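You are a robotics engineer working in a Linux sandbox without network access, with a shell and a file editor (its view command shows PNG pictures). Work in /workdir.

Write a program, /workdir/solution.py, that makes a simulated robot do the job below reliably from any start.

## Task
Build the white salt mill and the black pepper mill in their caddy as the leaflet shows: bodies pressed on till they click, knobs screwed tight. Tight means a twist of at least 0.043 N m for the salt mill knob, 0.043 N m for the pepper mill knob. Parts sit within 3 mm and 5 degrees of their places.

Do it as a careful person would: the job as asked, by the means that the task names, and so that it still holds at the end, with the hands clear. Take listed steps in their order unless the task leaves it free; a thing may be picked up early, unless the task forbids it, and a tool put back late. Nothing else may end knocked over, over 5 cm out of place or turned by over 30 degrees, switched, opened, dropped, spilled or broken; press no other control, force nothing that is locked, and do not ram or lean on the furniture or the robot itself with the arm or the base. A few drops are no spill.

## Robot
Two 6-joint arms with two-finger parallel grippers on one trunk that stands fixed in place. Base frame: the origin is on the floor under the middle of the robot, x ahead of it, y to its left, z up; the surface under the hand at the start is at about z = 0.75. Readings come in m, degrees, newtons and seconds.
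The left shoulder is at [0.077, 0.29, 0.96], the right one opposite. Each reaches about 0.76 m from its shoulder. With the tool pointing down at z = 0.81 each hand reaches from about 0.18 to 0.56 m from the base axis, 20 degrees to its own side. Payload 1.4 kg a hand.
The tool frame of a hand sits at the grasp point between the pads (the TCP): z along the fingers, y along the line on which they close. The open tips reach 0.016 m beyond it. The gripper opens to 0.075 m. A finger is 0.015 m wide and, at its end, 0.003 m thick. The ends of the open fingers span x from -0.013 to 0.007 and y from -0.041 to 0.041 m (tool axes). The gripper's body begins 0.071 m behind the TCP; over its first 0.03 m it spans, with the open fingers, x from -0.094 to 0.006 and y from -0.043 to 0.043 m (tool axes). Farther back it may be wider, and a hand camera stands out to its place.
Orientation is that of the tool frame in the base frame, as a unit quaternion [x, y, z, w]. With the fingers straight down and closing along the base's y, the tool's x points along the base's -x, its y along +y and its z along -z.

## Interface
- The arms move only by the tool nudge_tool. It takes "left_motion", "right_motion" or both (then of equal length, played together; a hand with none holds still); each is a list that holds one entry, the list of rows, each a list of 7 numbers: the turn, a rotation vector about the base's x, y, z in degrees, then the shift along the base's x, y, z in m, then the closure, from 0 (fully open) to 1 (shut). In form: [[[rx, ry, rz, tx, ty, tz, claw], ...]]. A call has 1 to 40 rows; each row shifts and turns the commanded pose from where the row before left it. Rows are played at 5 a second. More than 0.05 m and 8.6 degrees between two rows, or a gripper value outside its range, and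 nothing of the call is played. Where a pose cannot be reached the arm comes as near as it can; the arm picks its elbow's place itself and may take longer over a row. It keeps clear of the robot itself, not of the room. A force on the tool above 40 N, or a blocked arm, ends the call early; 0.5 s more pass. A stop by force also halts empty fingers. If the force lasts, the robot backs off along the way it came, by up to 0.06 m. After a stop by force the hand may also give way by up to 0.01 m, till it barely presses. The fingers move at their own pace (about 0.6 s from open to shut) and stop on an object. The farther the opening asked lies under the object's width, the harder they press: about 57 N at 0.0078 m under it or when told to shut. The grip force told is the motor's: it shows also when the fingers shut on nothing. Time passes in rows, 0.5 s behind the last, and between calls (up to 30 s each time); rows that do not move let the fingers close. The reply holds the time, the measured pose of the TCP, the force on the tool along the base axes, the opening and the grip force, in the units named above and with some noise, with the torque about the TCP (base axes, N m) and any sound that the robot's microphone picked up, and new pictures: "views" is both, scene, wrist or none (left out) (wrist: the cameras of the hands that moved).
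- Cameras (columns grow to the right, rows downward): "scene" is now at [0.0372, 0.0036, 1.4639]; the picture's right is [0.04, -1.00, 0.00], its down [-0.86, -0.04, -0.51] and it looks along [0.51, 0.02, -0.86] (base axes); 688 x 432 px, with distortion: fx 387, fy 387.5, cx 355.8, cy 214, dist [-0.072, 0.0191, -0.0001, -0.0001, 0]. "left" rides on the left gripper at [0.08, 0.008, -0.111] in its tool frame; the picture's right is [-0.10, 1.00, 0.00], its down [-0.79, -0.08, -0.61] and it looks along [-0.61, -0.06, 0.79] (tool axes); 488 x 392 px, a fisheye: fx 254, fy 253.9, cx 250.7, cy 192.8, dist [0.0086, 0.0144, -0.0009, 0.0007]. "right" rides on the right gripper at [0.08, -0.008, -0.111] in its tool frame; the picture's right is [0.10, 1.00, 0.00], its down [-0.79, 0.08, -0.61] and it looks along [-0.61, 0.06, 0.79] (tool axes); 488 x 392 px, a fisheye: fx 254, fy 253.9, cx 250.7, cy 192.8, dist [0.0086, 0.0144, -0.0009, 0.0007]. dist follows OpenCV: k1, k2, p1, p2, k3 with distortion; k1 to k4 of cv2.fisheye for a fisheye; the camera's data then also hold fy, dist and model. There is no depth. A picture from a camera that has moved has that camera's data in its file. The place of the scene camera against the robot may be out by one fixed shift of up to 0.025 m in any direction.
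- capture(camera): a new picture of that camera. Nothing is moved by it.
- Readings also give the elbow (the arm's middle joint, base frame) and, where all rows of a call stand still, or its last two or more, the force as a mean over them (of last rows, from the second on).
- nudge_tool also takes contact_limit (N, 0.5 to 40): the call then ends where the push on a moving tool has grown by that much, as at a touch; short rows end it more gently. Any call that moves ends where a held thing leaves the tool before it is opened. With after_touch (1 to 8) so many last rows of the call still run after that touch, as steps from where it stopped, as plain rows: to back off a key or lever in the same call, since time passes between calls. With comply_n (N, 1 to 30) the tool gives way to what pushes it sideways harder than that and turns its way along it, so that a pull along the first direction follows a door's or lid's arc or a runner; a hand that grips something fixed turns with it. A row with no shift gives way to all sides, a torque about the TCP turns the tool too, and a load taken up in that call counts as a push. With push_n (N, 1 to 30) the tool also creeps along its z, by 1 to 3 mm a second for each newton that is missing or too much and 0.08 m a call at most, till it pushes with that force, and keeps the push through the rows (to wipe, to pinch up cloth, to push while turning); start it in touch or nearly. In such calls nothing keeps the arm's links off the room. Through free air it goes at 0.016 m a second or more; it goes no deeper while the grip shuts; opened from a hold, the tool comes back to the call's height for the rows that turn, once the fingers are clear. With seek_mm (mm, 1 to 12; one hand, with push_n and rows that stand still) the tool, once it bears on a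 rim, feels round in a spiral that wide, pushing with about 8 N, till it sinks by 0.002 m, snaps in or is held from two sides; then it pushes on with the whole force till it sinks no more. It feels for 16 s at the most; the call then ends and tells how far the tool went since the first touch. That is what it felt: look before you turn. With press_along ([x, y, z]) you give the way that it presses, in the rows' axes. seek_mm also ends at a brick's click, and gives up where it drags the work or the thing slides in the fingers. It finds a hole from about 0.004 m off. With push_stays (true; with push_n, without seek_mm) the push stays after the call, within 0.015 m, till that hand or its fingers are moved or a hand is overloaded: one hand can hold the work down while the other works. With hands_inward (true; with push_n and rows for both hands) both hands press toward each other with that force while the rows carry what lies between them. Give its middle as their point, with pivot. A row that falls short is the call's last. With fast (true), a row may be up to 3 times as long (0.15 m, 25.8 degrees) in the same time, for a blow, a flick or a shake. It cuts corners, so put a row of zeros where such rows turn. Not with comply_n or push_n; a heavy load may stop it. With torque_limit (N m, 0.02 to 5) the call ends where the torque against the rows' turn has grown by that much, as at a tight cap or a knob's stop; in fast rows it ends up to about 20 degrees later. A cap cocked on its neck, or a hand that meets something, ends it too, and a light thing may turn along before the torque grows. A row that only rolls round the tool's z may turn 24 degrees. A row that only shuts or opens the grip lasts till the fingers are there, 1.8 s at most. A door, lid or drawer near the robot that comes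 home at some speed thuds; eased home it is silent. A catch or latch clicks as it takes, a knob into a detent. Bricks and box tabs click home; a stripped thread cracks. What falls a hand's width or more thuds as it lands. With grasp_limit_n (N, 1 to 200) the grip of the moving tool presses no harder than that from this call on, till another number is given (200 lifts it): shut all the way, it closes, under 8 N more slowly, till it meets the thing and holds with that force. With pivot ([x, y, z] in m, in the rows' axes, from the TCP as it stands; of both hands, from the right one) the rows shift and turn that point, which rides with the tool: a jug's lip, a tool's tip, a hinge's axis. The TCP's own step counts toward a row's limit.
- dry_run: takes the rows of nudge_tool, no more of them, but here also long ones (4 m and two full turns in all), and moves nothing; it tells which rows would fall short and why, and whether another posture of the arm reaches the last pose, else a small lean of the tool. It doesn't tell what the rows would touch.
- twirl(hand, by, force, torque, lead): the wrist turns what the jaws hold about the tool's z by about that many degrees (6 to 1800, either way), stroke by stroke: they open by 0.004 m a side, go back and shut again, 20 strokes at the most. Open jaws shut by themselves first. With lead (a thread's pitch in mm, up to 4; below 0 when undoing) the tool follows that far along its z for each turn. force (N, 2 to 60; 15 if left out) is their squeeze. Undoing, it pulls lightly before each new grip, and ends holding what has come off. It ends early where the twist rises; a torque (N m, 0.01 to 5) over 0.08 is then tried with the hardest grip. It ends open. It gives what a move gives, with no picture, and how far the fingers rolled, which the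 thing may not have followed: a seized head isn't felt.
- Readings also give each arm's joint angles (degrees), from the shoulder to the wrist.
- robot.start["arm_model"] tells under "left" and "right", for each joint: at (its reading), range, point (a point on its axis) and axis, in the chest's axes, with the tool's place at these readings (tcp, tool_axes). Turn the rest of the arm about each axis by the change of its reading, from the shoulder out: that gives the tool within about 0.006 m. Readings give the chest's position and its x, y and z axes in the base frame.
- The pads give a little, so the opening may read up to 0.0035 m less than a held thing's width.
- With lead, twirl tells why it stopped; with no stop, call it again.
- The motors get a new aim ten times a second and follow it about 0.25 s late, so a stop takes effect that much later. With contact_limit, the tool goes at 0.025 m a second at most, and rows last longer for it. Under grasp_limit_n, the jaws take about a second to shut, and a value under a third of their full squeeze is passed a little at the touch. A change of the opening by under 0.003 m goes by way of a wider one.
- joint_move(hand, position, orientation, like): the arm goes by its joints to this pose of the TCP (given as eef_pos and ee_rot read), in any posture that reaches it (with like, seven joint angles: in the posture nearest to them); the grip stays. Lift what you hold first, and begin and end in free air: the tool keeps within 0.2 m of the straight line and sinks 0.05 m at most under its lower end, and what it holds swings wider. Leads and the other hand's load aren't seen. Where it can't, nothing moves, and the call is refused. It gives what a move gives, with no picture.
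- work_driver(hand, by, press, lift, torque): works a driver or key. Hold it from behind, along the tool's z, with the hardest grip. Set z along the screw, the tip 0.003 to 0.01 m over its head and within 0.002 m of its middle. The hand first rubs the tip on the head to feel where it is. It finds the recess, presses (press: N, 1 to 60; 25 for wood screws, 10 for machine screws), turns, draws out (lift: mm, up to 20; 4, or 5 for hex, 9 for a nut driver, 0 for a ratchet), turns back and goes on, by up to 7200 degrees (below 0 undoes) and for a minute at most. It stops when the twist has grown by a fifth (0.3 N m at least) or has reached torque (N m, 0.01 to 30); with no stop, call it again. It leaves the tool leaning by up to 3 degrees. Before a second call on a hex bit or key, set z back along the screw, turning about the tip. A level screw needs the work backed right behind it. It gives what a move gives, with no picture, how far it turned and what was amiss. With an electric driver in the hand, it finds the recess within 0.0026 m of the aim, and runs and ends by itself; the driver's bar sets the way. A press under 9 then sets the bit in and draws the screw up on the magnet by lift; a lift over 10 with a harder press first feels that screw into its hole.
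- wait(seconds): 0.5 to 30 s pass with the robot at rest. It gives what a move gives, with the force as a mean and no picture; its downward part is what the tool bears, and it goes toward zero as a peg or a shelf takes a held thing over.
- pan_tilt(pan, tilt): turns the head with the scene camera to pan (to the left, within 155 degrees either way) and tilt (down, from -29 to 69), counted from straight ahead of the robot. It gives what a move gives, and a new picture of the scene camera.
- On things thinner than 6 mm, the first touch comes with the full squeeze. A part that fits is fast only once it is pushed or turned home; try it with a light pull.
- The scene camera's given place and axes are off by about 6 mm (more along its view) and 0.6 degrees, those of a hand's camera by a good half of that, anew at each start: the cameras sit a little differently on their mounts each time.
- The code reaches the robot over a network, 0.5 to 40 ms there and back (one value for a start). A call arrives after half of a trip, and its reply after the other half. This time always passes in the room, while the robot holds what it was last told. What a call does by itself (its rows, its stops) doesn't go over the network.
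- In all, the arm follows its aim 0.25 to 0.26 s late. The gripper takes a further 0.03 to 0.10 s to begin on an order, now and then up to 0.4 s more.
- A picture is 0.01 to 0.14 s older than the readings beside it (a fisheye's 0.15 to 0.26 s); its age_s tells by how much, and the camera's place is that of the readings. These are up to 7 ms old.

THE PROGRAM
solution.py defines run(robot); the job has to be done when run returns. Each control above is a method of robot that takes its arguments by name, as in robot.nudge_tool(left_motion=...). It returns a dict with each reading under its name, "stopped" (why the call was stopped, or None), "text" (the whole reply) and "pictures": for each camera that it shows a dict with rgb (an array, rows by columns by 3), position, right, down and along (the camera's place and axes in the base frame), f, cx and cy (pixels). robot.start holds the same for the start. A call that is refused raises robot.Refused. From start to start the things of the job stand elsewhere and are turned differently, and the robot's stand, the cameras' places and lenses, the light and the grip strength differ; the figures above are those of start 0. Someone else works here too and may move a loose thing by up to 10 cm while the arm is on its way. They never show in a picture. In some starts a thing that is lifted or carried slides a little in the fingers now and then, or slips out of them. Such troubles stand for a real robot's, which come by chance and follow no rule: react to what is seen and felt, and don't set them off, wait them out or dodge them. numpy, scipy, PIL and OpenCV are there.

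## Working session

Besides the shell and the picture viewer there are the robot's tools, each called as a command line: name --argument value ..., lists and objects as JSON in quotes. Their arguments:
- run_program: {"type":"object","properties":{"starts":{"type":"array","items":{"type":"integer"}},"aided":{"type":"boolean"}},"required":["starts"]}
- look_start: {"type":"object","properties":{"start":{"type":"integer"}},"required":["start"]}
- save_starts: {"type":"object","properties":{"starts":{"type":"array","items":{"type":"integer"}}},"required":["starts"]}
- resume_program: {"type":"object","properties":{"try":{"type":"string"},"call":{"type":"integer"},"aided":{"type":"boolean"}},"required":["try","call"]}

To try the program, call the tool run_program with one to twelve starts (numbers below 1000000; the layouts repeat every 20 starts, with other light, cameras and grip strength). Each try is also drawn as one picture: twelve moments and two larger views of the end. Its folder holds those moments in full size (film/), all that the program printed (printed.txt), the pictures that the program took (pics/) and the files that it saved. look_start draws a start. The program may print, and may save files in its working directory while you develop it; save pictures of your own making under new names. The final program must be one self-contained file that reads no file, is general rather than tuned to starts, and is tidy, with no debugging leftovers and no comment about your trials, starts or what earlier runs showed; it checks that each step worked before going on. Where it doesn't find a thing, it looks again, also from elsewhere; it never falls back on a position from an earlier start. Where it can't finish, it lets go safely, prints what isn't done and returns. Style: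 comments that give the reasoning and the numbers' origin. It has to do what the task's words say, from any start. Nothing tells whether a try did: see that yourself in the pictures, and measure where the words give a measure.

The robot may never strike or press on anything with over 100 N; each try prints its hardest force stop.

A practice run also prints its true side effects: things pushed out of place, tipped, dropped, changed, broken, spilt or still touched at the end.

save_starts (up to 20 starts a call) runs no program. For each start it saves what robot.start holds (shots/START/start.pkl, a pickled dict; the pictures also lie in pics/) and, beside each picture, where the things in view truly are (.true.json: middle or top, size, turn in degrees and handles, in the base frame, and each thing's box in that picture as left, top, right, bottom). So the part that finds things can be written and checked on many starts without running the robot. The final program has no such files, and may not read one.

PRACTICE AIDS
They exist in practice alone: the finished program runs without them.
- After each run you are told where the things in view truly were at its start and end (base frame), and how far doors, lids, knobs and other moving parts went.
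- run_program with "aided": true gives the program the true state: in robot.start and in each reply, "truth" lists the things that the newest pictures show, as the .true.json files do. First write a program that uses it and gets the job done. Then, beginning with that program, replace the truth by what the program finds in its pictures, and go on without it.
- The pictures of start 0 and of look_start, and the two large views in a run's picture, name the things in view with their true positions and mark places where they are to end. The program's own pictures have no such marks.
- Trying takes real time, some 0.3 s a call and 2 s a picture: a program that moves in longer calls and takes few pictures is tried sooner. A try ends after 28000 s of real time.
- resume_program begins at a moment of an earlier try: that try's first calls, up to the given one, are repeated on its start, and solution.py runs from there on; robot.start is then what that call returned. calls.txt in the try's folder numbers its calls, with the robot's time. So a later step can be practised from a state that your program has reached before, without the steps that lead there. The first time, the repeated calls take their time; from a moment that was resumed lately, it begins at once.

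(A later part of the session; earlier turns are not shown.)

```bash
cd /workdir && cat src/p3_view.py
```

```text
# ---------------------------------------------------------------- what is believed

class Belief:
    """A Kalman filter's state: small corrections to every uncertain quantity, and their covariance."""

    def __init__(self):
        self.x, self.P = np.zeros(0), np.zeros((0, 0))

    def add(self, spread):
        n = len(spread)
        self.x, self.P = np.pad(self.x, (0, n)), np.pad(self.P, (0, n))
        block = slice(len(self.x) - n, len(self.x))
        self.forget(block, spread)
        return block

    def forget(self, block, spread):
        self.x[block] = self.P[block, :] = self.P[:, block] = 0
        self.loosen(block, spread)

    def loosen(self, block, spread):
        self.P[block, block] += np.diag(np.square(spread))

    def fade(self, block, kept, spread):
        self.x[block] *= kept
        self.P[block, :] *= kept
        self.P[:, block] *= kept
        self.loosen(block, spread * np.sqrt(1 - kept ** 2))


def spread(shift, tilt):
    """Standard deviations of a pose, from mm and degrees (one number or three of each)."""
    return np.r_[np.ones(3) * shift * MM, np.ones(3) * tilt * DEG]


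class Frame:
    """An uncertain pose that rides on a parent frame, or on the room where that is None."""

    def __init__(self, belief, parent=None, p=np.zeros(3), R=np.eye(3), doubt=np.zeros(6)):
        self.belief, self.block = belief, belief.add(doubt)
        self.parent, self.p, self.R = parent, np.array(p, float), R

    def attach(self, parent, p, R, doubt):
        self.parent, self.p, self.R = parent, np.array(p, float), R
        self.belief.forget(self.block, doubt)

    def local(self):
        x = self.belief.x[self.block]
        return self.p + x[:3], turn(x[3:]) @ self.R

    def pose(self):
        p, R = self.local()
        if self.parent is None:
            return p, R
        origin, axes = self.parent.pose()
        return origin + axes @ p, axes @ R

    def twists(self):
        """The frame's shift and turn about the room's origin for a unit of each state."""
        if self.parent is None:
            G, axes = np.zeros((6, len(self.belief.x))), np.eye(3)
        else:
            G, axes = self.parent.twists(), self.parent.pose()[1]
        G[:, self.block] = np.block([[axes, skew(self.pose()[0]) @ axes], [0 * axes, axes]])
        return G


class Thing(Frame):
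    def __init__(self, belief, kind, mill=None):
        super().__init__(belief)
        self.kind, self.mill, self.shape = kind, mill, SHAPES.get(kind)
        self.name = f"{mill} {kind}" if mill else kind
        self.known = False

    def attach(self, parent, p, R, doubt):
        super().attach(parent, p, R, doubt)
        self.known = True


# ---------------------------------------------------------------- pictures

class View:
    """A picture with its lens; the camera's pose is a Frame, so it follows the belief."""

    def __init__(self, picture, camera):
        self.camera, self.fisheye = camera, picture["model"] == "fisheye"
        self.K = np.array([[picture["f"], 0, picture["cx"]], [0, picture["fy"], picture["cy"]], [0, 0, 1.0]])
        self.dist = np.array(picture["dist"], float)
        self.rgb = picture["rgb"]
        self.image = cv2.GaussianBlur(self.rgb.astype(np.float32), (0, 0), 0.6)
        self.height, self.width = self.rgb.shape[:2]
        self.free = np.pad(np.ones((self.height - 8, self.width - 8), np.uint8), 4)
        if self.fisheye:
            v, u = np.ogrid[:self.height, :self.width]
            self.free[np.hypot(u - self.K[0, 2], v - self.K[1, 2]) > 1.06 * self.K[0, 0]] = 0
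        self.responses = {}
        self.refresh()

    def refresh(self):
        self.p, self.R = self.camera.pose()

    def project(self, X):
        c, k = (np.reshape(X, (-1, 3)) - self.p) @ self.R, self.dist
        if self.fisheye:
            r = np.hypot(c[:, 0], c[:, 1]) + 1e-12
            angle = np.arctan2(r, c[:, 2])
            scale = angle * np.polyval([*k[::-1], 1], np.minimum(angle, 1.4) ** 2) / r
            x, y = c[:, 0] * scale, c[:, 1] * scale
        else:
            x, y = c[:, :2].T / np.maximum(c[:, 2], 0.01)
            r2 = np.minimum(x * x + y * y, 2.5)
            scale = np.polyval([k[4], k[1], k[0], 1], r2)
            x, y = (x * scale + 2 * k[2] * x * y + k[3] * (r2 + 2 * x * x),
                    y * scale + 2 * k[3] * x * y + k[2] * (r2 + 2 * y * y))
        return np.c_[self.K[0, 0] * x + self.K[0, 2], self.K[1, 1] * y + self.K[1, 2]]

    def rays(self, uv):
        undistort = cv2.fisheye.undistortPoints if self.fisheye else cv2.undistortPoints
        xy = undistort(np.array(uv, float).reshape(-1, 1, 2), self.K, self.dist).reshape(-1, 2)
        return unit(np.c_[xy, np.ones(len(xy))] @ self.R.T)

    def on_plane(self, uv, z):
        d = self.rays(uv)
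        return self.p + d * ((z - self.p[2]) / np.minimum(d[:, 2], -1e-3))[:, None]

    def flow(self, X):
        """Pixels moved for a unit twist of the points: an array points x 2 x 6."""
        uv = self.project(X)
        g = np.stack([self.project(X + step) - uv for step in np.eye(3) * 1e-5], axis=2) * 1e5
        return np.concatenate([g, np.cross(X[:, None], g)], axis=2)

    def at(self, image, uv):
        u = np.clip(uv[..., 0] + 0.5, 0, self.width - 1).astype(int)
        return image[np.clip(uv[..., 1] + 0.5, 0, self.height - 1).astype(int), u]

    def sample(self, uv):
        uv = uv.astype(np.float32)
        return cv2.remap(self.image, uv[..., 0], uv[..., 1], cv2.INTER_CUBIC, borderMode=cv2.BORDER_REPLICATE)

    def cover(self, X, margin):
        """Mark the outline of the points X, and margin pixels round it, as not to be used."""
        hull = cv2.convexHull(np.clip(self.project(X), -4000, 4000).round().astype(np.int32))
        cv2.fillConvexPoly(self.free, hull, 0)
        cv2.polylines(self.free, [hull], True, 0, 2 * margin + 1)

    def response(self, slack):
        """For eight directions, how clearly an edge runs that way within slack pixels."""
        if slack not in self.responses:
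            gx, gy = (cv2.Sobel(self.image, -1, k, 1 - k, scale=1 / 8) for k in (1, 0))
            xx, xy, yy = ((a * b).sum(axis=2) for a, b in ((gx, gx), (gx, gy), (gy, gy)))
            disc = cv2.getStructuringElement(cv2.MORPH_ELLIPSE, (2 * slack + 1,) * 2)
            maps, faint = [], 3 + 0.045 * self.image.mean(axis=2)
            for a in np.arange(8) * np.pi / 8:
                c, s = float(np.cos(a)), float(np.sin(a))
                share = (xx * c * c + 2 * xy * c * s + yy * s * s) / (xx + yy + faint ** 2)
                maps.append(cv2.GaussianBlur(cv2.dilate(share * share * self.free, disc), (0, 0), 0.3 + slack / 2))
            self.responses[slack] = np.stack(maps)
        return self.responses[slack]

    def edge_score(self, uv, normals, slack):
        """The response at outline points; points that can't be seen get a middling value."""
        u = np.clip(uv[..., 0] + 0.5, 0, self.width - 1).astype(np.int32)
        v = np.clip(uv[..., 1] + 0.5, 0, self.height - 1).astype(np.int32)
        way = np.round(np.arctan2(normals[:, 1], normals[:, 0]) * 8 / np.pi).astype(int) % 8
        return np.where(self.free[v, u], self.response(slack)[way, v, u], 0.2)

    def steps(self, uv, normals, reach):
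        """Offset along the normals to the most likely colour step, and that step's strength."""
        s = np.arange(-np.ceil(2 * reach) - 3, np.ceil(2 * reach) + 4) / 2
        colours = self.sample(uv[:, None] + s[:, None] * normals[:, None])
        slope = np.linalg.norm(colours[:, 2:] - colours[:, :-2], axis=2)
        s, middle = s[2:-2], slope[:, 1:-1]
        peak = (middle >= slope[:, :-2]) & (middle > slope[:, 2:])
        merit = peak * np.sqrt(middle) * np.exp(-0.5 * (s / (0.8 * reach)) ** 2)
        i, j = np.arange(len(uv)), merit.argmax(axis=1)
        a, b, c = slope[i, j], slope[i, j + 1], slope[i, j + 2]
        strength = b * peak[i, j] / (4 + 0.08 * colours[i, j + 2].mean(axis=1))
        return s[j] + 0.25 * np.clip((a - c) / np.minimum(a - 2 * b + c, -1e-6), -1, 1), strength


def hidden(X, eye, solids):
    """Which points lie behind one of the solids, given as (shape, place, axes)."""
    out = np.zeros(len(X), bool)
    far = np.linalg.norm(eye - X, axis=1)
    way = (eye - X) / far[:, None]
    for shape, p, R in solids:
        x, e = (X - p) @ R, way @ R
        a = e[:, 0] ** 2 + e[:, 1] ** 2 + 1e-12
        b = (x[:, 0] * e[:, 0] + x[:, 1] * e[:, 1]) / a
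        half = np.sqrt(np.maximum(b * b - (x[:, 0] ** 2 + x[:, 1] ** 2 - shape.radius ** 2) / a, 0))
        ends = np.sort(np.c_[-x[:, 2], shape.height - x[:, 2]] / (e[:, 2:] + 1e-9), axis=1)
        first = np.maximum(np.maximum(-b - half, ends[:, 0]), 0.5 * MM)
        last = np.minimum(np.minimum(half - b, ends[:, 1]), far)
        k = np.nonzero((last > first) & ~out)[0]
        if len(k):
            s = first[k, None] + (last - first)[k, None] * np.linspace(0, 1, 28) ** 1.5
            out[k] = shape.inside(x[k, None] + s[..., None] * e[k, None]).any(axis=1)
    return out


def outline(view, shape, p, R, solids, gap=2.0):
    """The visible edge points of a shape, about gap pixels apart: in its own frame, and their
    outward normals in the picture."""
    rows = shape.edges((view.p - p) @ R)
    X = rows[:, :3] @ R.T + p
    uv = view.project(X)
    k = np.nonzero(view.at(view.free, uv))[0]
    cell = np.floor(uv[k] / gap).astype(int)
    k = k[np.unique(cell[:, 0] * 4096 + cell[:, 1], return_index=True)[1]]
    if len(k):
        k = k[~hidden(X[k], view.p, solids)]
    along, out = (view.project(X[k] + rows[k, i:i + 3] @ R.T * 1e-5) - uv[k] for i in (3, 6))
    normals = unit(along[:, ::-1] * [-1, 1])
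    return rows[k, :3], normals * np.where((normals * out).sum(axis=1) < 0, -1, 1)[:, None]


class Trace:
    """One thing's outline in one picture, and what it tells about their relative pose."""

    # What the edges can't tell, in pixels: a shift common to all of them, and a swelling by
    # blur and shadow.
    SCATTER, COMMON = 0.6, np.array([0.15, 0.15, 0.3])

    def __init__(self, view, thing, solids):
        self.view, self.thing = view, thing
        self.points, self.normals = outline(view, thing.shape, *thing.pose(), solids)
        self.support = 0.0

    def linearise(self):
        p, R = self.thing.pose()
        X = self.points @ R.T + p
        self.uv, self.flow = self.view.project(X), self.view.flow(X)
        self.G = self.thing.twists() - self.view.camera.twists()
        self.J = np.einsum("ni,nij->nj", self.normals, self.flow)

    def doubt(self):
        """How many pixels the outline may lie from where it is expected."""
        C = self.G @ self.thing.belief.P @ self.G.T
        return np.sqrt(np.einsum("nij,jk,nik->n", self.flow, C, self.flow).mean())

    def measure(self, reach):
        self.reach = reach
        self.offsets, strength = self.view.steps(self.uv, self.normals, reach)
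        self.clear = np.minimum(strength, 1) ** 2
        self.swell = 0.0

    def equations(self, change):
        """Rows A, y with A @ (change of the state) = y up to unit noise; stray edges count less."""
        miss = self.offsets - self.J @ (self.G @ change) - self.swell
        self.support = np.mean(np.sqrt(self.clear) * np.exp(-0.5 * (miss / 0.7) ** 2))
        scatter = self.SCATTER * max(1.0, self.reach / 2)
        weight = np.sqrt(self.clear / (1 + (miss / (0.3 * self.reach)) ** 2) ** 1.5) / scatter
        rows = np.c_[self.normals, np.ones(len(miss)), self.J, self.offsets] * weight[:, None]
        prior = np.pad(np.diag(1 / self.COMMON), ((0, 7), (0, 7)))
        T = np.linalg.qr(np.vstack([rows, prior]), mode="r")
        self.swell = np.linalg.solve(T[:3, :3], T[:3, 9] - T[:3, 3:9] @ (self.G @ change))[2]
        return T[3:9, 3:9] @ self.G, T[3:9, 9]


def search(belief, view, traces, rng, count=2500):
    """Move the state to where the outlines lie best on the picture's edges, by trying many
    draws from its uncertainty and then, ever more finely, round the best of them."""
    G = np.vstack([t.G for t in traces])
    values, vectors = np.linalg.eigh(G @ belief.P @ G.T)
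    kept = values > 1e-12
    to_state = belief.P @ G.T @ vectors[:, kept] / np.sqrt(values[kept])
    thin = max(1, sum(len(t.uv) for t in traces) // 250)
    uv, normals = (np.vstack([getattr(t, name)[::thin] for t in traces]) for name in ("uv", "normals"))
    moves = np.vstack([t.flow[::thin].reshape(-1, 6) @ t.G @ to_state for t in traces])
    _, sizes, modes = np.linalg.svd(moves / np.sqrt(len(uv)), full_matrices=False)
    modes, sizes = modes[sizes > 0.5], sizes[sizes > 0.5]
    moves = (moves @ modes.T).T.astype(np.float32)
    best, stride = np.zeros((1, len(sizes))), np.full(len(sizes), 1.3)
    for slack in (5, 3, 2, 1):
        if slack > 1 and sizes.max(initial=0) < 1.5 * slack:
            continue
        draws = best[rng.integers(len(best), size=count)] + stride * rng.standard_normal((count, len(sizes)))
        draws = np.vstack([best, draws])
        places = uv.astype(np.float32) + (draws.astype(np.float32) @ moves).reshape(len(draws), -1, 2)
        merit = view.edge_score(places, normals, slack).mean(axis=1) - 0.002 * (draws ** 2).sum(axis=1)
        best, stride = draws[np.argsort(-merit)[:12]], np.minimum(0.6 * slack / sizes, 0.5)
        count = 700
    belief.x += to_state @ modes.T @ best[0]
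    view.refresh()


def settle(belief, view, traces, prior, reaches):
    """Gauss-Newton steps of the state toward the edges, from the prior state; returns the
    covariance that would follow."""
    for reach in reaches:
        for trace in traces:
            trace.linearise()
            trace.measure(reach)
        change = np.zeros_like(prior)
        for _ in range(4):
            A, y = (np.concatenate(part) for part in zip(*(t.equations(change) for t in traces)))
            AP = A @ belief.P
            gain = np.linalg.solve(AP @ A.T + np.eye(len(y)), AP).T
            change = prior - belief.x + gain @ (y + A @ (belief.x - prior))
        belief.x += change
        view.refresh()
    P = belief.P - gain @ AP
    return (P + P.T) / 2
```

```bash
cd /workdir && cat src/p4_arm.py src/p5_world.py
```

```text
# ---------------------------------------------------------------- an arm

class Arm:
    """One arm: where its tool truly is, given the readings, and how to bring it somewhere.

    The readings come from the motors. The true pose differs by an offset of each joint, a sag
    in proportion to its load, its play, and the seat of the arm's base; all are states of the
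    belief, learnt from the hand's pictures. "drift" takes up the rest near the present posture.
    """

    # How far each joint trails its aim by friction.
    FRICTION = np.array([0.3, 0.75, 0.5, 0.5, 0.52, 0.4]) * DEG
    DRIFT = np.array([0.07, 0.08, 0.1, 0.12, 0.12, 0.12]) * DEG

    def __init__(self, belief, name, reply):
        self.belief, self.name, self.side = belief, name, SIDE[name]
        self.base = Frame(belief, None, shoulder(self.side), np.eye(3), spread(10, np.array([0.3, 1.0, 0.2])))
        self.offset = belief.add(np.full(6, 2.0 * DEG))
        self.sag = belief.add(np.array([0, 0.2, 0.2, 0.8, 0.8, 0.3]) * DEG)
        self.play = belief.add(np.array([0.25, 0.05, 0.05, 0.1, 0.15, 0.15]) * DEG)
        self.drift = belief.add(self.DRIFT)
        # The camera's given place, and the given doubt of it.
        self.camera = Frame(belief, self, [0.0804, 0.008 * self.side, -0.1113],
                            rz((90 + 5.6 * self.side) * DEG) @ rx(-37.74 * DEG), spread(3, 0.3))
        self.fingers = Thing(belief, "fingers")
        self.fingers.attach(self, np.zeros(3), np.eye(3), np.zeros(6))
        self.q, self.flank, self.closure, self.held, self.resting = None, np.zeros(6), 0.0, None, False
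        self.read(reply)
        self.aim = self.read_pose

    def read(self, reply):
        """Take the readings: the joint angles are given to 0.1 degrees, the TCP more finely."""
        angles = np.array(reply[self.name + "_joint angles"])[[0, 1, 3, 4, 5, 6]]
        q = (angles - [0, 0, 90, 90, 90, 0]) * [-self.side, 1, 1, 1, self.side, self.side] * DEG
        self.read_pose = (np.array(reply[self.name + "_eef_pos"]),
                          Rotation.from_quat(reply[self.name + "_ee_rot"]).as_matrix())
        p, R, points, axes = forward(self.side, q)
        weights = 0.06 * DEG / spread(0.1, 0.05)
        J = np.c_[np.cross(axes, p - points), axes].T * weights[:, None]
        miss = np.r_[self.read_pose[0] - p, turn_vector(self.read_pose[1] @ R.T)] * weights
        q += np.linalg.solve(J.T @ J + np.eye(6), J.T @ miss)
        if self.q is not None:
            moved = q - self.q
            self.flank = np.clip(self.flank + moved / (0.3 * DEG) * (np.abs(moved) > 0.08 * DEG), -1, 1)
            self.belief.fade(self.drift, np.exp(-np.linalg.norm(moved) / 0.35 - 0.01), self.DRIFT)
        self.q, self.loads = q, weight_torques(*forward(self.side, q))
        self.opening = reply[self.name + "_grip_width"]
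        self.force = np.array(reply.get(self.name + "_mean force", reply[self.name + "_force"]))
        self.moment = np.array(reply[self.name + "_moment"])

    def bent(self, loads, flank):
        x = self.belief.x
        return x[self.offset] + x[self.sag] * loads + x[self.play] * flank + x[self.drift]

    def posture(self):
        return self.q + self.bent(self.loads, self.flank)

    def chain(self, posture=None):
        p, R, points, axes = forward(self.side, self.posture() if posture is None else posture)
        origin, seat = self.base.pose()
        root = shoulder(self.side)
        return origin + seat @ (p - root), seat @ R, origin + (points - root) @ seat.T, axes @ seat.T

    def pose(self):
        return self.chain()[:2]

    def twists(self):
        _, _, points, axes = self.chain()
        J, G = np.c_[np.cross(points, axes), axes].T, self.base.twists()
        G[:, self.offset] = G[:, self.drift] = J
        G[:, self.sag], G[:, self.play] = J * self.loads, J * self.flank
        return G

    def posture_for(self, p, R):
        """The true joint angles for a true pose, or for arrays of poses."""
        origin, seat = self.base.pose()
        return inverse(self.side, (p - origin) @ seat + shoulder(self.side), seat.T @ R)

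    def leeway(self, posture):
        """Both the true joints and their readings must keep off the stops."""
        return np.minimum(leeway(posture), leeway(posture - self.bent(self.loads, self.flank)))

    def reading_for(self, posture):
        loads = weight_torques(*forward(self.side, posture))
        q = posture - self.bent(loads, self.flank)
        # A joint that turns back first crosses its play.
        return posture - self.bent(loads, np.clip(self.flank + (q - self.q) / (0.6 * DEG), -1, 1))

    def line(self, p, R, step=0.02):
        """Postures along the straight way from here to a pose, as far as the arm reaches."""
        p0, R0 = self.pose()
        swing = turn_vector(R @ R0.T)
        n = int(max(np.linalg.norm(p - p0) / step, np.linalg.norm(swing) / (6 * DEG))) + 1
        path = np.array([self.posture_for(p0 + (p - p0) * k / n, turn(swing * k / n) @ R0) for k in range(1, n + 1)])
        return path[np.cumsum(self.leeway(path) < min(-3 * DEG, self.leeway(self.posture()))) == 0]

    def rows(self, path, lead=True):
        """Rows for nudge_tool through postures. Each moving joint is aimed beyond its waypoint
        by its friction; a joint that has nowhere to go is aimed where it stands."""
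        rows, last, way = [], self.q, np.zeros(6)
        aim = inverse(self.side, *self.aim)
        aim = self.q if np.isnan(aim).any() else aim
        for q in map(self.reading_for, path):
            moving = np.abs(q - last) > 0.07 * DEG
            way, last = np.where(moving, np.sign(q - last), way), np.where(moving, q, last)
            goal = np.clip(q + lead * way * self.FRICTION, LOWEST + 0.3 * DEG, HIGHEST - 0.3 * DEG)
            for n in range(1 + int(np.abs(goal - aim).max() / (8 * DEG)), 200):
                poses = [self.aim] + [forward(self.side, aim + (goal - aim) * k / n)[:2] for k in range(1, n + 1)]
                steps = np.array([np.r_[turn_vector(b[1] @ a[1].T) / DEG, b[0] - a[0]]
                                  for a, b in zip(poses, poses[1:])])
                if (np.linalg.norm(steps.reshape(-1, 2, 3), axis=2) < [8.4, 0.048]).all():
                    break
            rows += [[*map(float, step), self.closure] for step in steps]
            aim, self.aim = goal, poses[-1]
        return rows

    def lag(self):
        """How far the joints are from their aim, beyond what friction explains."""
        return np.nan_to_num(np.max(np.abs(inverse(self.side, *self.aim) - self.q) - self.FRICTION))

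    def open_to(self, width):
        self.closure = float(np.clip(1 - width / 0.075, 0, 1))

    def still(self, count):
        return [[0.0] * 6 + [self.closure]] * count

    def mask(self, view):
        """Leave the hand's own fingers, carriage and body out of its picture."""
        p, R = self.pose()
        for side in (-1, 1):
            corners = np.vstack([FINGER, FINGER_ROOT])
            view.cover(finger_points(corners, self.opening, side) @ R.T + p, 3)
        for y0, y1, x, z in ((-0.07, 0.07, 0.007, -0.069), (-0.04, 0.023, 0.009, -0.064)):
            ys = np.linspace(y0, y1, 9) if x < 0.01 else (np.linspace(y0, y1, 9) + self.opening / 2) * self.side
            view.cover(np.array([(x, y, depth) for y in ys for depth in (z, -0.16)]) @ R.T + p, 3)


# ---------------------------------------------------------------- the robot and what it knows

class World:
    """The robot's calls, and the belief about arms, cameras and things that follows from them."""

    def __init__(self, robot):
        self.robot, self.reply = robot, robot.start
        self.rng = np.random.default_rng(0)
        self.belief = Belief()
        self.arms = {name: Arm(self.belief, name, robot.start) for name in SIDE}
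        self.things, self.clutter = [], np.zeros(Room.CELLS, np.float32)

    def call(self, tool, **arguments):
        self.reply = reply = getattr(self.robot, tool)(**arguments)
        for arm in self.arms.values():
            arm.read(reply)
        return reply

    def play(self, arm, rows, **options):
        """Play rows; true if all of them were played."""
        for first in range(0, len(rows), 40):
            extra = options if first + 40 >= len(rows) else {k: v for k, v in options.items() if k != "views"}
            reply = self.call("nudge_tool", **{arm.name + "_motion": [rows[first:first + 40]]}, **extra)
            if reply["stopped"] or "out of reach" in reply["text"]:
                arm.aim = arm.read_pose
                return False
        return True

    def solids(self):
        return [(t.shape, *t.pose()) for t in self.things if t.known]

    def take_in(self, view, things, solids):
        """Fit the things' outlines to a picture and learn from those that fit; returns how well
        each thing in view fits, from 0 to 1."""
        def traced():
            traces = [Trace(view, t, solids()) for t in things]
            traces = [t for t in traces if len(t.points) >= 10]
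            for trace in traces:
                trace.linearise()
            return traces

        prior, traces = self.belief.x.copy(), traced()
        if traces and max(t.doubt() for t in traces) > 2:
            search(self.belief, view, traces, self.rng)
            traces = traced()
        if not traces:
            return {}
        settle(self.belief, view, traces, prior, (4, 2.5))
        traces = traced()
        if not traces:
            return {}
        P = settle(self.belief, view, traces, prior, (2, 1.5))
        good = [t for t in traces if t.support > 0.3]
        if not good:
            self.belief.x = prior
        else:
            self.belief.P = P if len(good) == len(traces) else settle(self.belief, view, good, prior, (1.5,))
        view.refresh()
        return {t.thing: t.support for t in traces}

    def see(self, arm):
        """Learn from the hand's picture in the last reply."""
        view = View(self.reply["pictures"][arm.name], arm.camera)
        if arm.opening > 0.06 and not any(t.parent is arm for t in self.things):
            arm.fingers.shape = Fingers(arm.opening)
            self.take_in(view, [arm.fingers], list)
            view.responses.clear()
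        arm.mask(view)
        self.view = view
        return self.take_in(view, [t for t in self.things if t.known], self.solids)
```

```bash
cd /workdir && cat src/p6_plan.py src/p7_hands.py
```

```text
# ---------------------------------------------------------------- keeping clear

REST = np.array([0.2, 0.33, 1.0])  # the left hand's resting place, out of the head's view


class Room:
    """A height map of all that stands on the table, swollen by several margins."""

    CELL, CORNER, CELLS = 2 * MM, np.array([-0.1, -0.9]), (550, 900)
    MARGINS = np.array([0, 4, 8, 14, 22, 32]) * MM

    def __init__(self, clutter, things):
        self.map = clutter.copy()
        for thing in things:
            p, R = thing.pose()
            if isinstance(thing.shape, Slab):
                self.raise_to(thing.shape.rows[:, :3] @ R.T + p)
                continue
            for z in np.linspace(0, thing.shape.height, int(thing.shape.height / 0.006) + 2):
                # A thin rod counts as thicker, so that it can't slip between the hand's points.
                self.raise_to((OUTWARD[::8] * max(thing.shape.radius_at(z), 0.006) + UP * z) @ R.T + p)
        discs = (cv2.getStructuringElement(cv2.MORPH_ELLIPSE, (2 * round(m / self.CELL) + 1,) * 2) for m in self.MARGINS)
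        self.levels = np.stack([cv2.dilate(self.map, disc) for disc in discs], axis=-1)

    @classmethod
    def cell(cls, X):
        return np.clip((X[..., :2] - cls.CORNER) / cls.CELL + 0.5, 0, np.subtract(cls.CELLS, 1)).astype(np.int32)

    def raise_to(self, X):
        cells = self.cell(X)
        low, high = cells.min(axis=0), cells.max(axis=0) + 1
        inside = cv2.fillConvexPoly(np.zeros(high - low, np.uint8), cv2.convexHull((cells - low)[:, ::-1].copy()), 1)
        patch = self.map[low[0]:high[0], low[1]:high[1]]
        np.maximum(patch, inside * np.float32(X[:, 2].max()), out=patch)

    def clearance(self, X):
        """The least gap of each set of points (the last axis but one) to any thing."""
        cells = self.cell(X)
        above = (X[..., 2:].astype(np.float32) - self.levels[cells[..., 0], cells[..., 1]]).min(axis=-2)
        return np.minimum(above, self.MARGINS).max(axis=-1)


def placed(cloud, p, R):
    """A cloud at one pose or at each of an array of poses."""
    return cloud @ np.swapaxes(R, -1, -2) + p[..., None, :]


def robot_gap(arm, X):
    """The gap of sets of points to the trunk and to the other hand at its resting place."""
    x, y = X[..., 0], X[..., 1] * arm.side
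    return np.minimum(np.hypot(x, y) - 0.13, np.hypot(x - REST[0] + 0.02, y + REST[1]) - 0.12).min(axis=-1)


def link_cloud(points):
    """Points under the wrist and the forearm, which are about 0.09 m thick."""
    middles = np.vstack([np.linspace(points[2], points[3], 6), points[4:5]])
    return (middles[:, None] + 0.045 * np.vstack([OUTWARD[::16] * 0.8 - UP * 0.6, -UP])).reshape(-1, 3)


def route(arm, goal, room):
    """Postures from here to the goal posture, by way of one or two raised ones, spaced by how
    near they pass to anything; None if no way is clear."""
    cloud = hand_cloud(round(max(arm.opening, 0.075 * (1 - arm.closure)), 3))
    if arm.held:
        cloud = np.vstack([cloud, placed(arm.held.shape.cloud(), *arm.held.local())])

    def survey(postures):
        chains = [arm.chain(q) for q in postures]
        X = np.array([np.vstack([placed(cloud, p, R), link_cloud(points)]) for p, R, points, _ in chains])
        return X, np.min([room.clearance(X), robot_gap(arm, X), X[..., 2].min(axis=1) - TABLE], axis=0)

    def leg(a, b):
        span = np.abs(b - a) @ [0.5, 0.45, 0.35, 0.25, 0.18, 0.12]
        gaps = survey(np.linspace(a, b, int(span / 0.025) + 2))[1]
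        return span * (1 + 12 * np.mean((1 - gaps / 0.032) ** 2)) + 100 * (gaps.min() < least)

    def raised(q):
        """Postures above q with the same pitch of the hand, as far as the wrist allows."""
        tucks = np.array([(25, -25), (5, -5), (0, -25), (-15, 20)]) * DEG
        choices = [q[1:3] + share * (tuck - q[1:3]) for tuck in tucks for share in (0.3, 0.6, 1)]
        choices += [q[1:3] + np.array(step) * DEG for step in ((-7, 0), (-15, 0), (-8, -12), (-18, -18), (-28, 0))]
        out = np.array([[q[0], a, b, min(q[1:4].sum() - a - b, -9 * DEG), *q[4:]] for a, b in choices])
        return [q, *out[arm.leeway(out) > 2 * DEG]]

    start = arm.posture()
    least = min(0.008, survey([start, goal])[1].min() - MM)
    ups, downs = ([(leg(end, q), q) for q in raised(end)] for end in (start, goal))
    ways = sorted((c + d + np.abs(b - a) @ [0.5, 0.45, 0.35, 0.25, 0.18, 0.12], i, j)
                  for i, (c, a) in enumerate(ups) for j, (d, b) in enumerate(downs))
    best, corners = 100, None
    for bound, i, j in ways:
        if bound >= best:
            break
        cost = ups[i][0] + downs[j][0] + leg(ups[i][1], downs[j][1])
        if cost < best:
            best, corners = 0.95 * cost, [start, ups[i][1], downs[j][1], goal]
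    if corners is None:
        return None
    # The arm trails its rows and so cuts corners by about half a row: rows are short where it
    # is tight, and toward the end, so that the arm comes to rest without swinging.
    fine = np.vstack([np.linspace(a, b, int(np.abs(b - a).max() / DEG) + 2) for a, b in zip(corners, corners[1:])])
    X, gaps = survey(fine)
    steps = np.linalg.norm(np.diff(X[:, :len(cloud)], axis=0), axis=2).max(axis=1)
    to_go = np.cumsum(steps[::-1])[::-1]
    pace = np.minimum(np.clip(1.5 * gaps[1:], 0.012, 0.05), 0.012 + 0.5 * to_go)
    clock = np.r_[0, np.cumsum(np.maximum(steps / pace, np.abs(np.diff(fine, axis=0)).max(axis=1) / (7 * DEG)) + 1e-9)]
    ticks = np.linspace(0, clock[-1], int(clock[-1]) + 2)[1:]
    return np.stack([np.interp(ticks, clock, joint) for joint in fine.T], axis=1)


# ---------------------------------------------------------------- choosing a grip

YAWS = np.arange(48) * 7.5 * DEG
SPINS = np.array([rz(a) for a in YAWS])
LEANS = np.arange(-35, 61, 5) * DEG
PAD = np.array([0, 0, 0.008])  # the middle of the pads' square ends, in the tool frame


def grip_on(kind, lean):
    """A part's pose in the tool frame when the fingers lean so to its axis, with their lowest
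    corner at the part's grip height."""
    height = PARTS[kind].grip + 0.0065 * np.cos(lean) + 0.0068 * abs(np.sin(lean))
    axes = attitude(0, lean).T
    return PAD - height * axes[:, 2], axes


def tool_at(grip, p, R):
    """The tool's pose that gives a gripped part this pose (or these poses)."""
    axes = R @ grip[1].T
    return p - axes @ grip[0], axes


class Stand:
    """A place where the hand takes or leaves a part: its lower end is at p, turned by each of
    turns, and it goes straight through the given heights over p. The whole hand must keep off
    the room; what the part sits on or slides over (own) only concerns the hand's body."""

    def __init__(self, p, turns, rises, opening, room, own=None):
        self.p, self.turns, self.rises, self.room, self.own = p, turns, np.array(rises), room, own
        self.cloud = hand_cloud(opening)

    def costs(self, arm, grip):
        """How awkward each turn is; infinite where the hand can't reach or hasn't room."""
        places, axes = tool_at(grip, self.p, self.turns)
        places = places + UP * self.rises[:, None, None]
        postures = arm.posture_for(places, np.broadcast_to(axes, (*places.shape, 3)))
        spare = arm.leeway(postures).min(axis=0)
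        costs, k = np.full(len(axes), np.inf), np.nonzero(spare > 1.5 * DEG)[0]
        if len(k):
            X = placed(self.cloud, places[:, k], axes[k])
            body = X[0][:, self.cloud[:, 2] < -0.06]
            gap = np.min([*self.room.clearance(X), robot_gap(arm, body), body[..., 2].min(axis=-1) - TABLE - 0.004], axis=0)
            if self.own:
                gap = np.minimum(gap, 2 * self.own.clearance(body))
            cost = (2 * np.maximum(1 - spare[k] / (12 * DEG), 0) ** 2 + 3 * np.maximum(1 - gap / 0.022, 0) ** 2
                    + 0.12 * postures[0, k, 5] ** 2)
            costs[k] = np.where(gap > 0.0035, cost, np.inf)
        return costs

# ---------------------------------------------------------------- moving, taking and leaving

class Setback(Exception):
    """A step didn't work out as planned; the job goes on from what is then seen."""


class Hands(World):
    def room(self, without=()):
        return Room(self.clutter, [t for t in self.things
                                   if t.known and t not in without and not isinstance(t.parent, Arm)])

    def look(self, arm, rows=()):
        """Play rows, come to rest, and learn from the hand's picture."""
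        self.play(arm, [*rows, *arm.still(2)], views="wrist")
        if arm.lag() > 1.0 * DEG:
            self.play(arm, arm.still(4), views="wrist")
        return self.see(arm)

    def way_to(self, arm, p, R):
        """Rows that bring the hand through free air to a pose."""
        other = next(a for a in self.arms.values() if a is not arm)
        if not other.resting:
            self.rest(other)
        goal = arm.posture_for(p, R)
        path = route(arm, goal, self.room()) if arm.leeway(goal) > -2 * DEG else None
        if path is None:
            raise Setback(f"no clear way for the {arm.name} hand")
        arm.resting = False
        return arm.rows(path)

    def rest(self, arm):
        path = route(arm, arm.posture_for(REST * [1, arm.side, 1], DOWN), self.room())
        if path is None:
            raise Setback(f"no clear way back for the {arm.name} hand")
        self.play(arm, arm.rows(path))
        arm.resting = True

    def steer(self, arm, goal, across, along=1.5 * MM, tries=4):
        """Correct the tool's pose till it is this near to goal(); returns the miss."""
        for left in range(tries, -1, -1):
            p, R = goal()
            miss = arm.pose()[0] - p
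            if not left or np.hypot(*miss[:2]) < across and abs(miss[2]) < along:
                return miss
            self.play(arm, arm.rows(arm.line(p, R)) or arm.still(1))

    def pick_stand(self, thing, turns=SPINS):
        width = PARTS[thing.kind].width
        return Stand(thing.pose()[0], turns, (0, 0.02, 0.045), min(width + 0.022, 0.075), self.room([thing]))

    def take(self, arm, thing, grip, spin, force=25):
        """Grip a part so, with the hand turned by spin, and lift it a little."""
        part = PARTS[thing.kind]

        def goal(rise=0.0):
            return tool_at(grip, thing.pose()[0] + UP * rise, spin)

        arm.open_to(part.width + 0.022)
        self.look(arm, self.way_to(arm, *goal(0.045)))
        self.look(arm, arm.rows(arm.line(*goal(0.006), step=0.013)))
        self.steer(arm, goal, 1.3 * MM, 1.3 * MM, 3)
        arm.open_to(0)
        self.play(arm, arm.still(4), grasp_limit_n=force)
        if abs(arm.opening - part.width + 0.001) > 0.0035:
            raise Setback(f"the fingers didn't close on the {thing.name}")
        # The fingers centre the part and square it to their faces.
        (p, R), (origin, axes) = thing.pose(), arm.pose()
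        p, R = (p - origin) @ axes, axes.T @ R
        height = (PAD - p) @ R[:, 2]
        middle = (p + height * R[:, 2]) * [1, 0, 1]
        R = turn_onto(R[:, 2], unit(R[:, 2] * [1, 0, 1])) @ R
        thing.attach(arm, middle - height * R[:, 2], R, spread(np.array([1.2, 0.5, 1.0]), np.array([0.6, 1.2, 0.3])))
        arm.held = thing
        self.look(arm, arm.rows(arm.line(origin + UP * 0.035, axes, step=0.009)))

    def upright(self, arm, p, R):
        """The tool pose near the axes R that holds the part in the hand upright on p."""
        place, axes = arm.held.local()
        R = turn_onto(R @ axes[:, 2], UP) @ R
        return p - R @ place, R

    def leave(self, arm, gap=0.012):
        thing = arm.held
        p, R = thing.pose()
        arm.open_to(arm.opening + gap)
        self.play(arm, arm.still(2))
        arm.held = None
        thing.attach(None, p, R, spread(1.5, 1))
```

```bash
cd /workdir && cat dev/expbase.py dev/exp4.py dev/mock.py dev/lib.py
```

```text
import pickle, time, base64, zlib
np.set_printoptions(precision=1,suppress=True,linewidth=200)
def _reg():
    import types,sys
    m=types.ModuleType(__name__);m.__dict__.update(globals());sys.modules[__name__]=m
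class Lab(Hands):
    def __init__(s,robot):
        _reg();super().__init__(robot);s.log=[robot.start];s.calls=0;s.truth={};s.marks=[];s.shots=[]
        s.L,s.R=s.arms['left'],s.arms['right']
    def __getstate__(s): return {k:v for k,v in s.__dict__.items() if k not in('robot','log','view','reply','shots','clutter')}
    def call(s,tool,**a):
        r=super().call(tool,**a);s.calls+=1;s.log.append(dict(r,tool=tool,args=a));s.note(r)
        extra=[l for l in r['text'].split('\n') if l and not l.startswith(('left_','right_','time','chest','head pan','left joints','right joints','pictures'))]
        if r['stopped'] or extra: print('   >>',s.calls,r['stopped'],extra)
        return r
    def note(s,r):
        for t in r.get('truth',[]):
            n=t['name']
            if n=='mill spring' and hasattr(s,'T'):
                n=min((k for k in s.T if 'spring' in k),key=lambda k:np.linalg.norm(s.T[k].pose()[0]-t['centre']))
            elif n=='mill spring': n=('salt' if t['centre'][1]>s.split else 'pepper')+' spring'
            elif n.split()[0] in('salt','pepper'): n=n.split()[0]+' '+n.split()[-1]
            elif n in('mill caddy','shaft holder'): n=n.split()[-1]
            else: continue
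            s.truth[n]=dict(t,call=s.calls)
    def init_truth(s):
        s.T={}
        for n,t in s.truth.items():
            k=n.split()[-1];th=Thing(s.belief,k,n.split()[0] if ' ' in n else None)
            th.attach(None,[*t['centre'][:2],t['foot_top_z'][0]],rz(t['yaw']*DEG),spread(np.array([.6,.6,0]),np.array([0,0,.5 if k in('caddy','holder') else 0])))
            s.things.append(th);s.T[n]=th
    def mark(s,name):
        print('MARK',name,s.calls,s.reply['time']);pickle.dump(s,open(f'state_{s.calls}.pkl','wb'))
    def save(s): pickle.dump(s.log,open('log.pkl','wb'));pickle.dump(s.shots,open('shots.pkl','wb'))
    watch=();feeding=True
    def see(s,a):
        p0,R0=a.pose();sup=super().see(a);p1,R1=a.pose();tell=s.watch
        print(' look',s.calls,a.name[0],(p1-p0)*1000,turn_vector(R1@R0.T)/DEG,'lag%.1f'%(a.lag()/DEG),' '.join('%s:%d'%(t.name[:1]+t.kind[:2],v*100) for t,v in sup.items() if v<.45 or t in tell))
        s.shots.append(dict(call=s.calls,hand=a.name,pic=s.reply['pictures'][a.name],cam=a.camera.pose(),tool=a.pose(),opening=a.opening,things={t.name:t.pose() for t in s.things},truth=dict(s.truth),free=s.view.free))
        for t in tell: s.tell(t)
        if s.feeding: s.feed()
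        return sup
    def feed(s):
        b=s.belief
        for t in s.things:
            u=s.truth[t.name]
            if u['call']!=s.calls or t.kind in('caddy','holder'): continue
            p,R=t.pose();c=p+R[:,2]*(t.shape.height/2-.0001);e=np.array(u['centre'])-c
            G=t.twists();H=G[:3]-skew(c)@G[3:];S=H@b.P@H.T
            if np.trace(S)<.0006**2 and np.abs(e).max()<.0009: continue
            if e@np.linalg.solve(S+np.eye(3)*.0004**2,e)>14:
                print('    loosen',t.name,e*1000)
                if isinstance(t.parent,Arm): b.loosen(t.parent.drift,Arm.DRIFT*2)
                b.loosen(t.block,np.r_[np.ones(3)*np.linalg.norm(e)*(.3 if t.parent else 1),0,0,0]);S=H@b.P@H.T
            K=b.P@H.T@np.linalg.inv(S+np.eye(3)*.00035**2);b.x+=K@e;b.P-=K@H@b.P;b.P=(b.P+b.P.T)/2
    def special(s,a,rows,**k):
        p0=a.read_pose[0];r=s.call('nudge_tool',**{a.name+'_motion':[rows]},**k);print('    moved',(a.read_pose[0]-p0)*1000,'aim was',(a.aim[0]-p0)*1000,'force',a.force,'t',r['time']);return r
    def lag(s,a,tag=''): print('    lag',tag,(inverse(a.side,*a.aim)-a.q)/DEG,(a.aim[0]-a.read_pose[0])*1000)
    def dry(s,a): s.calls+=1;print('    dry',s.robot.dry_run(**{a.name+'_motion':[a.still(1)]})['text'][:600])
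    def tell(s,t):
        p,R=t.pose();c=p+R[:,2]*t.shape.height/2;u=s.truth[t.name]
        print('   ',t.name,'true',np.array(u['centre'])*1000,'tilt',u['tilt'],'yaw',u['yaw'],'| err',(c-u['centre'])*1000,'tilt %.1f'%(np.arccos(min(1,R[2,2]))/DEG),'' if u['call']==s.calls else 'OLD')
    def steer(s,*a,**k):
        c=s.calls;m=super().steer(*a,**k);print('  steer',s.calls-c,m*1000);return m
    def well(s,mill,z=0):
        p,R=s.T['caddy'].pose();sh=SHAPES['caddy'];return p+R@[*sh.wells[int(mill=='pepper')],sh.floor+z]
    def put_stand(s,t,mill,turns=SPINS):
        part=PARTS[t.kind];own=[u for u in s.things if getattr(u,'home',None)==mill]+[s.T['caddy']]
        return Stand(s.well(mill,part.seat),turns,np.linspace(part.low,part.high,4),part.width+.012,s.room(own+[t]),Room(s.clutter,own))
    def plan(s,t,mill,leans=LEANS,arms=None):
        pick,put=s.pick_stand(t),s.put_stand(t,mill);res=[]
        for a in arms or s.arms.values():
            for lean in leans:
                g=grip_on(t.kind,lean);c1,c2=pick.costs(a,g),put.costs(a,g);res.append((c1.min()+c2.min()+.3*(lean/(40*DEG))**2,len(res),a,lean,g,c1.argmin(),c2.argmin()))
        c,_,a,lean,g,i,j=min(res);print('plan',t.name,a.name,'lean %.0f cost %.1f'%(lean/DEG,c),YAWS[[i,j]]/DEG);assert c<99
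        return a,g,SPINS[i],tool_at(g,np.zeros(3),SPINS[j])[1]
    def begin(s):
        s.split=0.;s.note(s.robot.start);s.clutter[Room.cell(np.array([.79,0]))[0]:]=1.1
        for a in(s.L,s.R): s.play(a,a.rows([a.posture_for(REST*[1,a.side,1],DOWN)]));a.resting=True
        s.note(s.robot.capture(camera='scene'));s.calls+=1;print(len(s.truth),'things');s.init_truth()
        for a in(s.L,s.R):
            for p,az,lean in(((.40,.15,.98),0,10),((.38,.08,.95),50,0),((.5,.2,.95),-30,25)):
                p=np.array(p)*[1,a.side,1];d=p-shoulder(a.side);s.look(a,s.way_to(a,p,attitude(np.arctan2(d[1],d[0])+az*DEG*a.side,lean*DEG)))
def load(robot,blob):
    _reg();s=pickle.loads(zlib.decompress(base64.b64decode(blob)));s.robot=robot;s.reply=robot.start;s.log=[];s.shots=[];s.clutter=np.zeros(Room.CELLS,np.float32);s.clutter[Room.cell(np.array([.79,0]))[0]:]=1.1
    for t in s.things: t.shape=SHAPES[t.kind]
    return s
def foot(s,mill):
    t=s.T[mill+' foot'];s.watch=[t];a,grip,spin,R0=s.plan(t,mill);s.take(a,t,grip,spin)
    g=lambda up:(lambda:s.upright(a,s.well(mill,up),R0))
    s.look(a,s.way_to(a,*g(.035)()))
    s.look(a,a.rows(a.line(*g(.011)(),step=.01)));s.steer(a,g(.010),1*MM)
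    s.play(a,a.rows(a.line(*g(0.001)(),step=.003)))
    s.leave(a);t.attach(None,s.well(mill),np.eye(3),spread(np.array([1,1,.5]),0));t.home=mill;s.look(a,a.rows(a.line(a.pose()[0]+UP*.04,a.pose()[1])))
    print('  well',s.well(mill)*1000)
def shaft(s,mill,offs):
    t=s.T[mill+' shaft'];f=s.T[mill+' foot'];s.watch=[t];a,grip,spin,R0=s.plan(t,mill);s.take(a,t,grip,spin,60)
    g=lambda up,o=(0,0):(lambda:s.upright(a,f.pose()[0]+UP*up+np.r_[o,0]*MM,R0))
    s.look(a,s.way_to(a,*g(.045)()))
    for k,o in enumerate(offs):
        s.look(a,a.rows(a.line(*g(.020,o)(),step=.01)));s.lag(a);s.steer(a,g(.017,o),.7*MM)
        print('  over',o,(t.pose()[0]-f.pose()[0])*1000)
        s.special(a,a.still(2),push_n=4,seek_mm=4,press_along=[0,0,-1])
        if k==0: s.dry(a)
        a.aim=a.read_pose
        s.look(a);print('  in',(t.pose()[0]-f.pose()[0])*1000,t.local()[0]*1000,turn_vector(t.local()[1])/DEG)
        if k<len(offs)-1: s.play(a,a.rows(a.line(a.pose()[0]+UP*.02,a.pose()[1],step=.006)));s.lag(a)
    s.mark(mill+' shaft in');s.watch=[t,f]
    s.leave(a,.022);s.belief.loosen(t.block,spread(0,2));t.home=mill;s.look(a);s.look(a,a.rows(a.line(a.pose()[0]+UP*.04,a.pose()[1],step=.015)))
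    s.mark(mill+' shaft')
def run(robot):
    s=Lab(robot)
    try:
        s.begin();s.mark('begun')
        foot(s,'pepper');foot(s,'salt');s.mark('feet')
        shaft(s,'pepper',[(0,0),(2,0),(0,3),(0,0)]);shaft(s,'salt',[(0,0)])
    finally: s.save()
# kinematics-only dry run of an experiment: python3 dev/mock.py START
import sys,pickle,json,glob,os
src=open('/workdir/solution.py').read();os.chdir('/workdir/tmp');exec(compile(src,'solution.py','exec'))
st=int(sys.argv[1])
class Mock:
    class Refused(Exception): pass
    def __init__(s):
        s.start=pickle.load(open(f'/workdir/shots/{st}/start.pkl','rb'));s.t=0;s.width=0
        T={}
        for f in glob.glob(f'/workdir/shots/{st}/pics/*.true.json'):
            for t in json.load(open(f))['things']: T[t['name'],tuple(t['centre'])]=t
        s.start['truth']=[t for t in T.values()]
        s.pose={h:[np.array(s.start[h+'_eef_pos']),Rotation.from_quat(s.start[h+'_ee_rot']).as_matrix()] for h in SIDE};s.w={h:.075 for h in SIDE}
    def reply(s):
        r=dict(stopped=None,text='',time=round(s.t,1),pictures=s.start['pictures'],truth=[])
        for h,(p,R) in s.pose.items():
            q=inverse(SIDE[h],p,R);assert leeway(q)>-6*DEG,('reach',h,p,q/DEG)
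            a=q/DEG*[-SIDE[h],1,1,1,SIDE[h],SIDE[h]]+[0,0,90,90,90,0]
            r.update({h+'_eef_pos':p,h+'_ee_rot':Rotation.from_matrix(R).as_quat(),h+'_joint angles':np.insert(a,2,0),h+'_grip_width':s.w[h],h+'_grasp_force':0,h+'_force':[0,0,0],h+'_moment':[0,0,0]})
        return r
    def nudge_tool(s,left_motion=None,right_motion=None,pivot=None,**k):
        for h,m in(('left',left_motion),('right',right_motion)):
            if m:
                assert 1<=len(m[0])<=40;s.t+=.5+.2*len(m[0])
                for row in m[0]:
                    assert np.linalg.norm(row[:3])<=24 and np.linalg.norm(row[3:6])<=.05 and 0<=row[6]<=1
                    s.pose[h][0]=s.pose[h][0]+row[3:6];s.pose[h][1]=turn(np.array(row[:3])*DEG)@s.pose[h][1];s.w[h]=.075*(1-row[6]) if row[6]<1 else s.width
        return s.reply()
    def __getattr__(s,n): return lambda **k:s.reply()
Arm.FRICTION=Arm.FRICTION*0
def _see(s,a): s.view=View(s.reply['pictures'][a.name],a.camera);return {}
World.see=_see
Lab.feeding=False
_t=Hands.take
def _take(s,a,t,*x,**k): s.robot.width=PARTS[t.kind].width;_t(s,a,t,*x,**k)
Hands.take=_take
Lab.mark=lambda s,n:print('MARK',n,s.calls,s.reply['time']);Lab.save=lambda s:None
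_i=Lab.__init__
def _init(s,r): _i(s,r);s.split=0;s.note(r.start)
Lab.__init__=_init
run(Mock())
# loads the sources into this namespace, with dev helpers
import glob,pickle,time,sys,os
for _f in sorted(glob.glob('/workdir/src/p[0-9]*.py')): exec(compile(open(_f).read(),_f,'exec'))
np.set_printoptions(precision=2,suppress=True,linewidth=200)
def draw(view,things,solids,scale=2,mask=True):
    im=cv2.resize(view.rgb[...,::-1],None,fx=scale,fy=scale,interpolation=cv2.INTER_CUBIC)
    for t in things:
        p,R=t.pose()
        for q in view.project(outline(view,t.shape,p,R,solids,gap=max(.5,4/scale))[0]@R.T+p):
            x,y=np.round((q+.5)*scale-.5).astype(int);im[y,x]=(0,255,0)
    if mask:
        m=cv2.resize(view.free,None,fx=scale,fy=scale,interpolation=cv2.INTER_NEAREST);im[cv2.morphologyEx(m,cv2.MORPH_GRADIENT,np.ones((2,2)))>0]=(255,0,255)
    return im
def grid(ims,c):
    ims=list(ims)+[ims[0]*0]*(-len(ims)%c)
    return np.vstack([np.hstack(ims[i:i+c]) for i in range(0,len(ims),c)])
class Fixed:
    def __init__(s,p,R,kind=None): s.pp=(p,R);s.shape=SHAPES.get(kind)
    def pose(s): return s.pp
def shot_view(sh):
    v=View(sh['pic'],Fixed(*sh['cam']));v.free=sh['free'];return v
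def shot_things(sh): return {n:Fixed(*p,n.split()[-1]) for n,p in sh['things'].items()}
def shot_image(sh,scale=2,overlay=True):
    v=shot_view(sh);T=shot_things(sh).values()
    im=draw(v,T if overlay else [],[(t.shape,*t.pose()) for t in T],scale,mask=overlay);cv2.putText(im,str(sh['call']),(10,30),0,1,(0,255,255),2);return im
```

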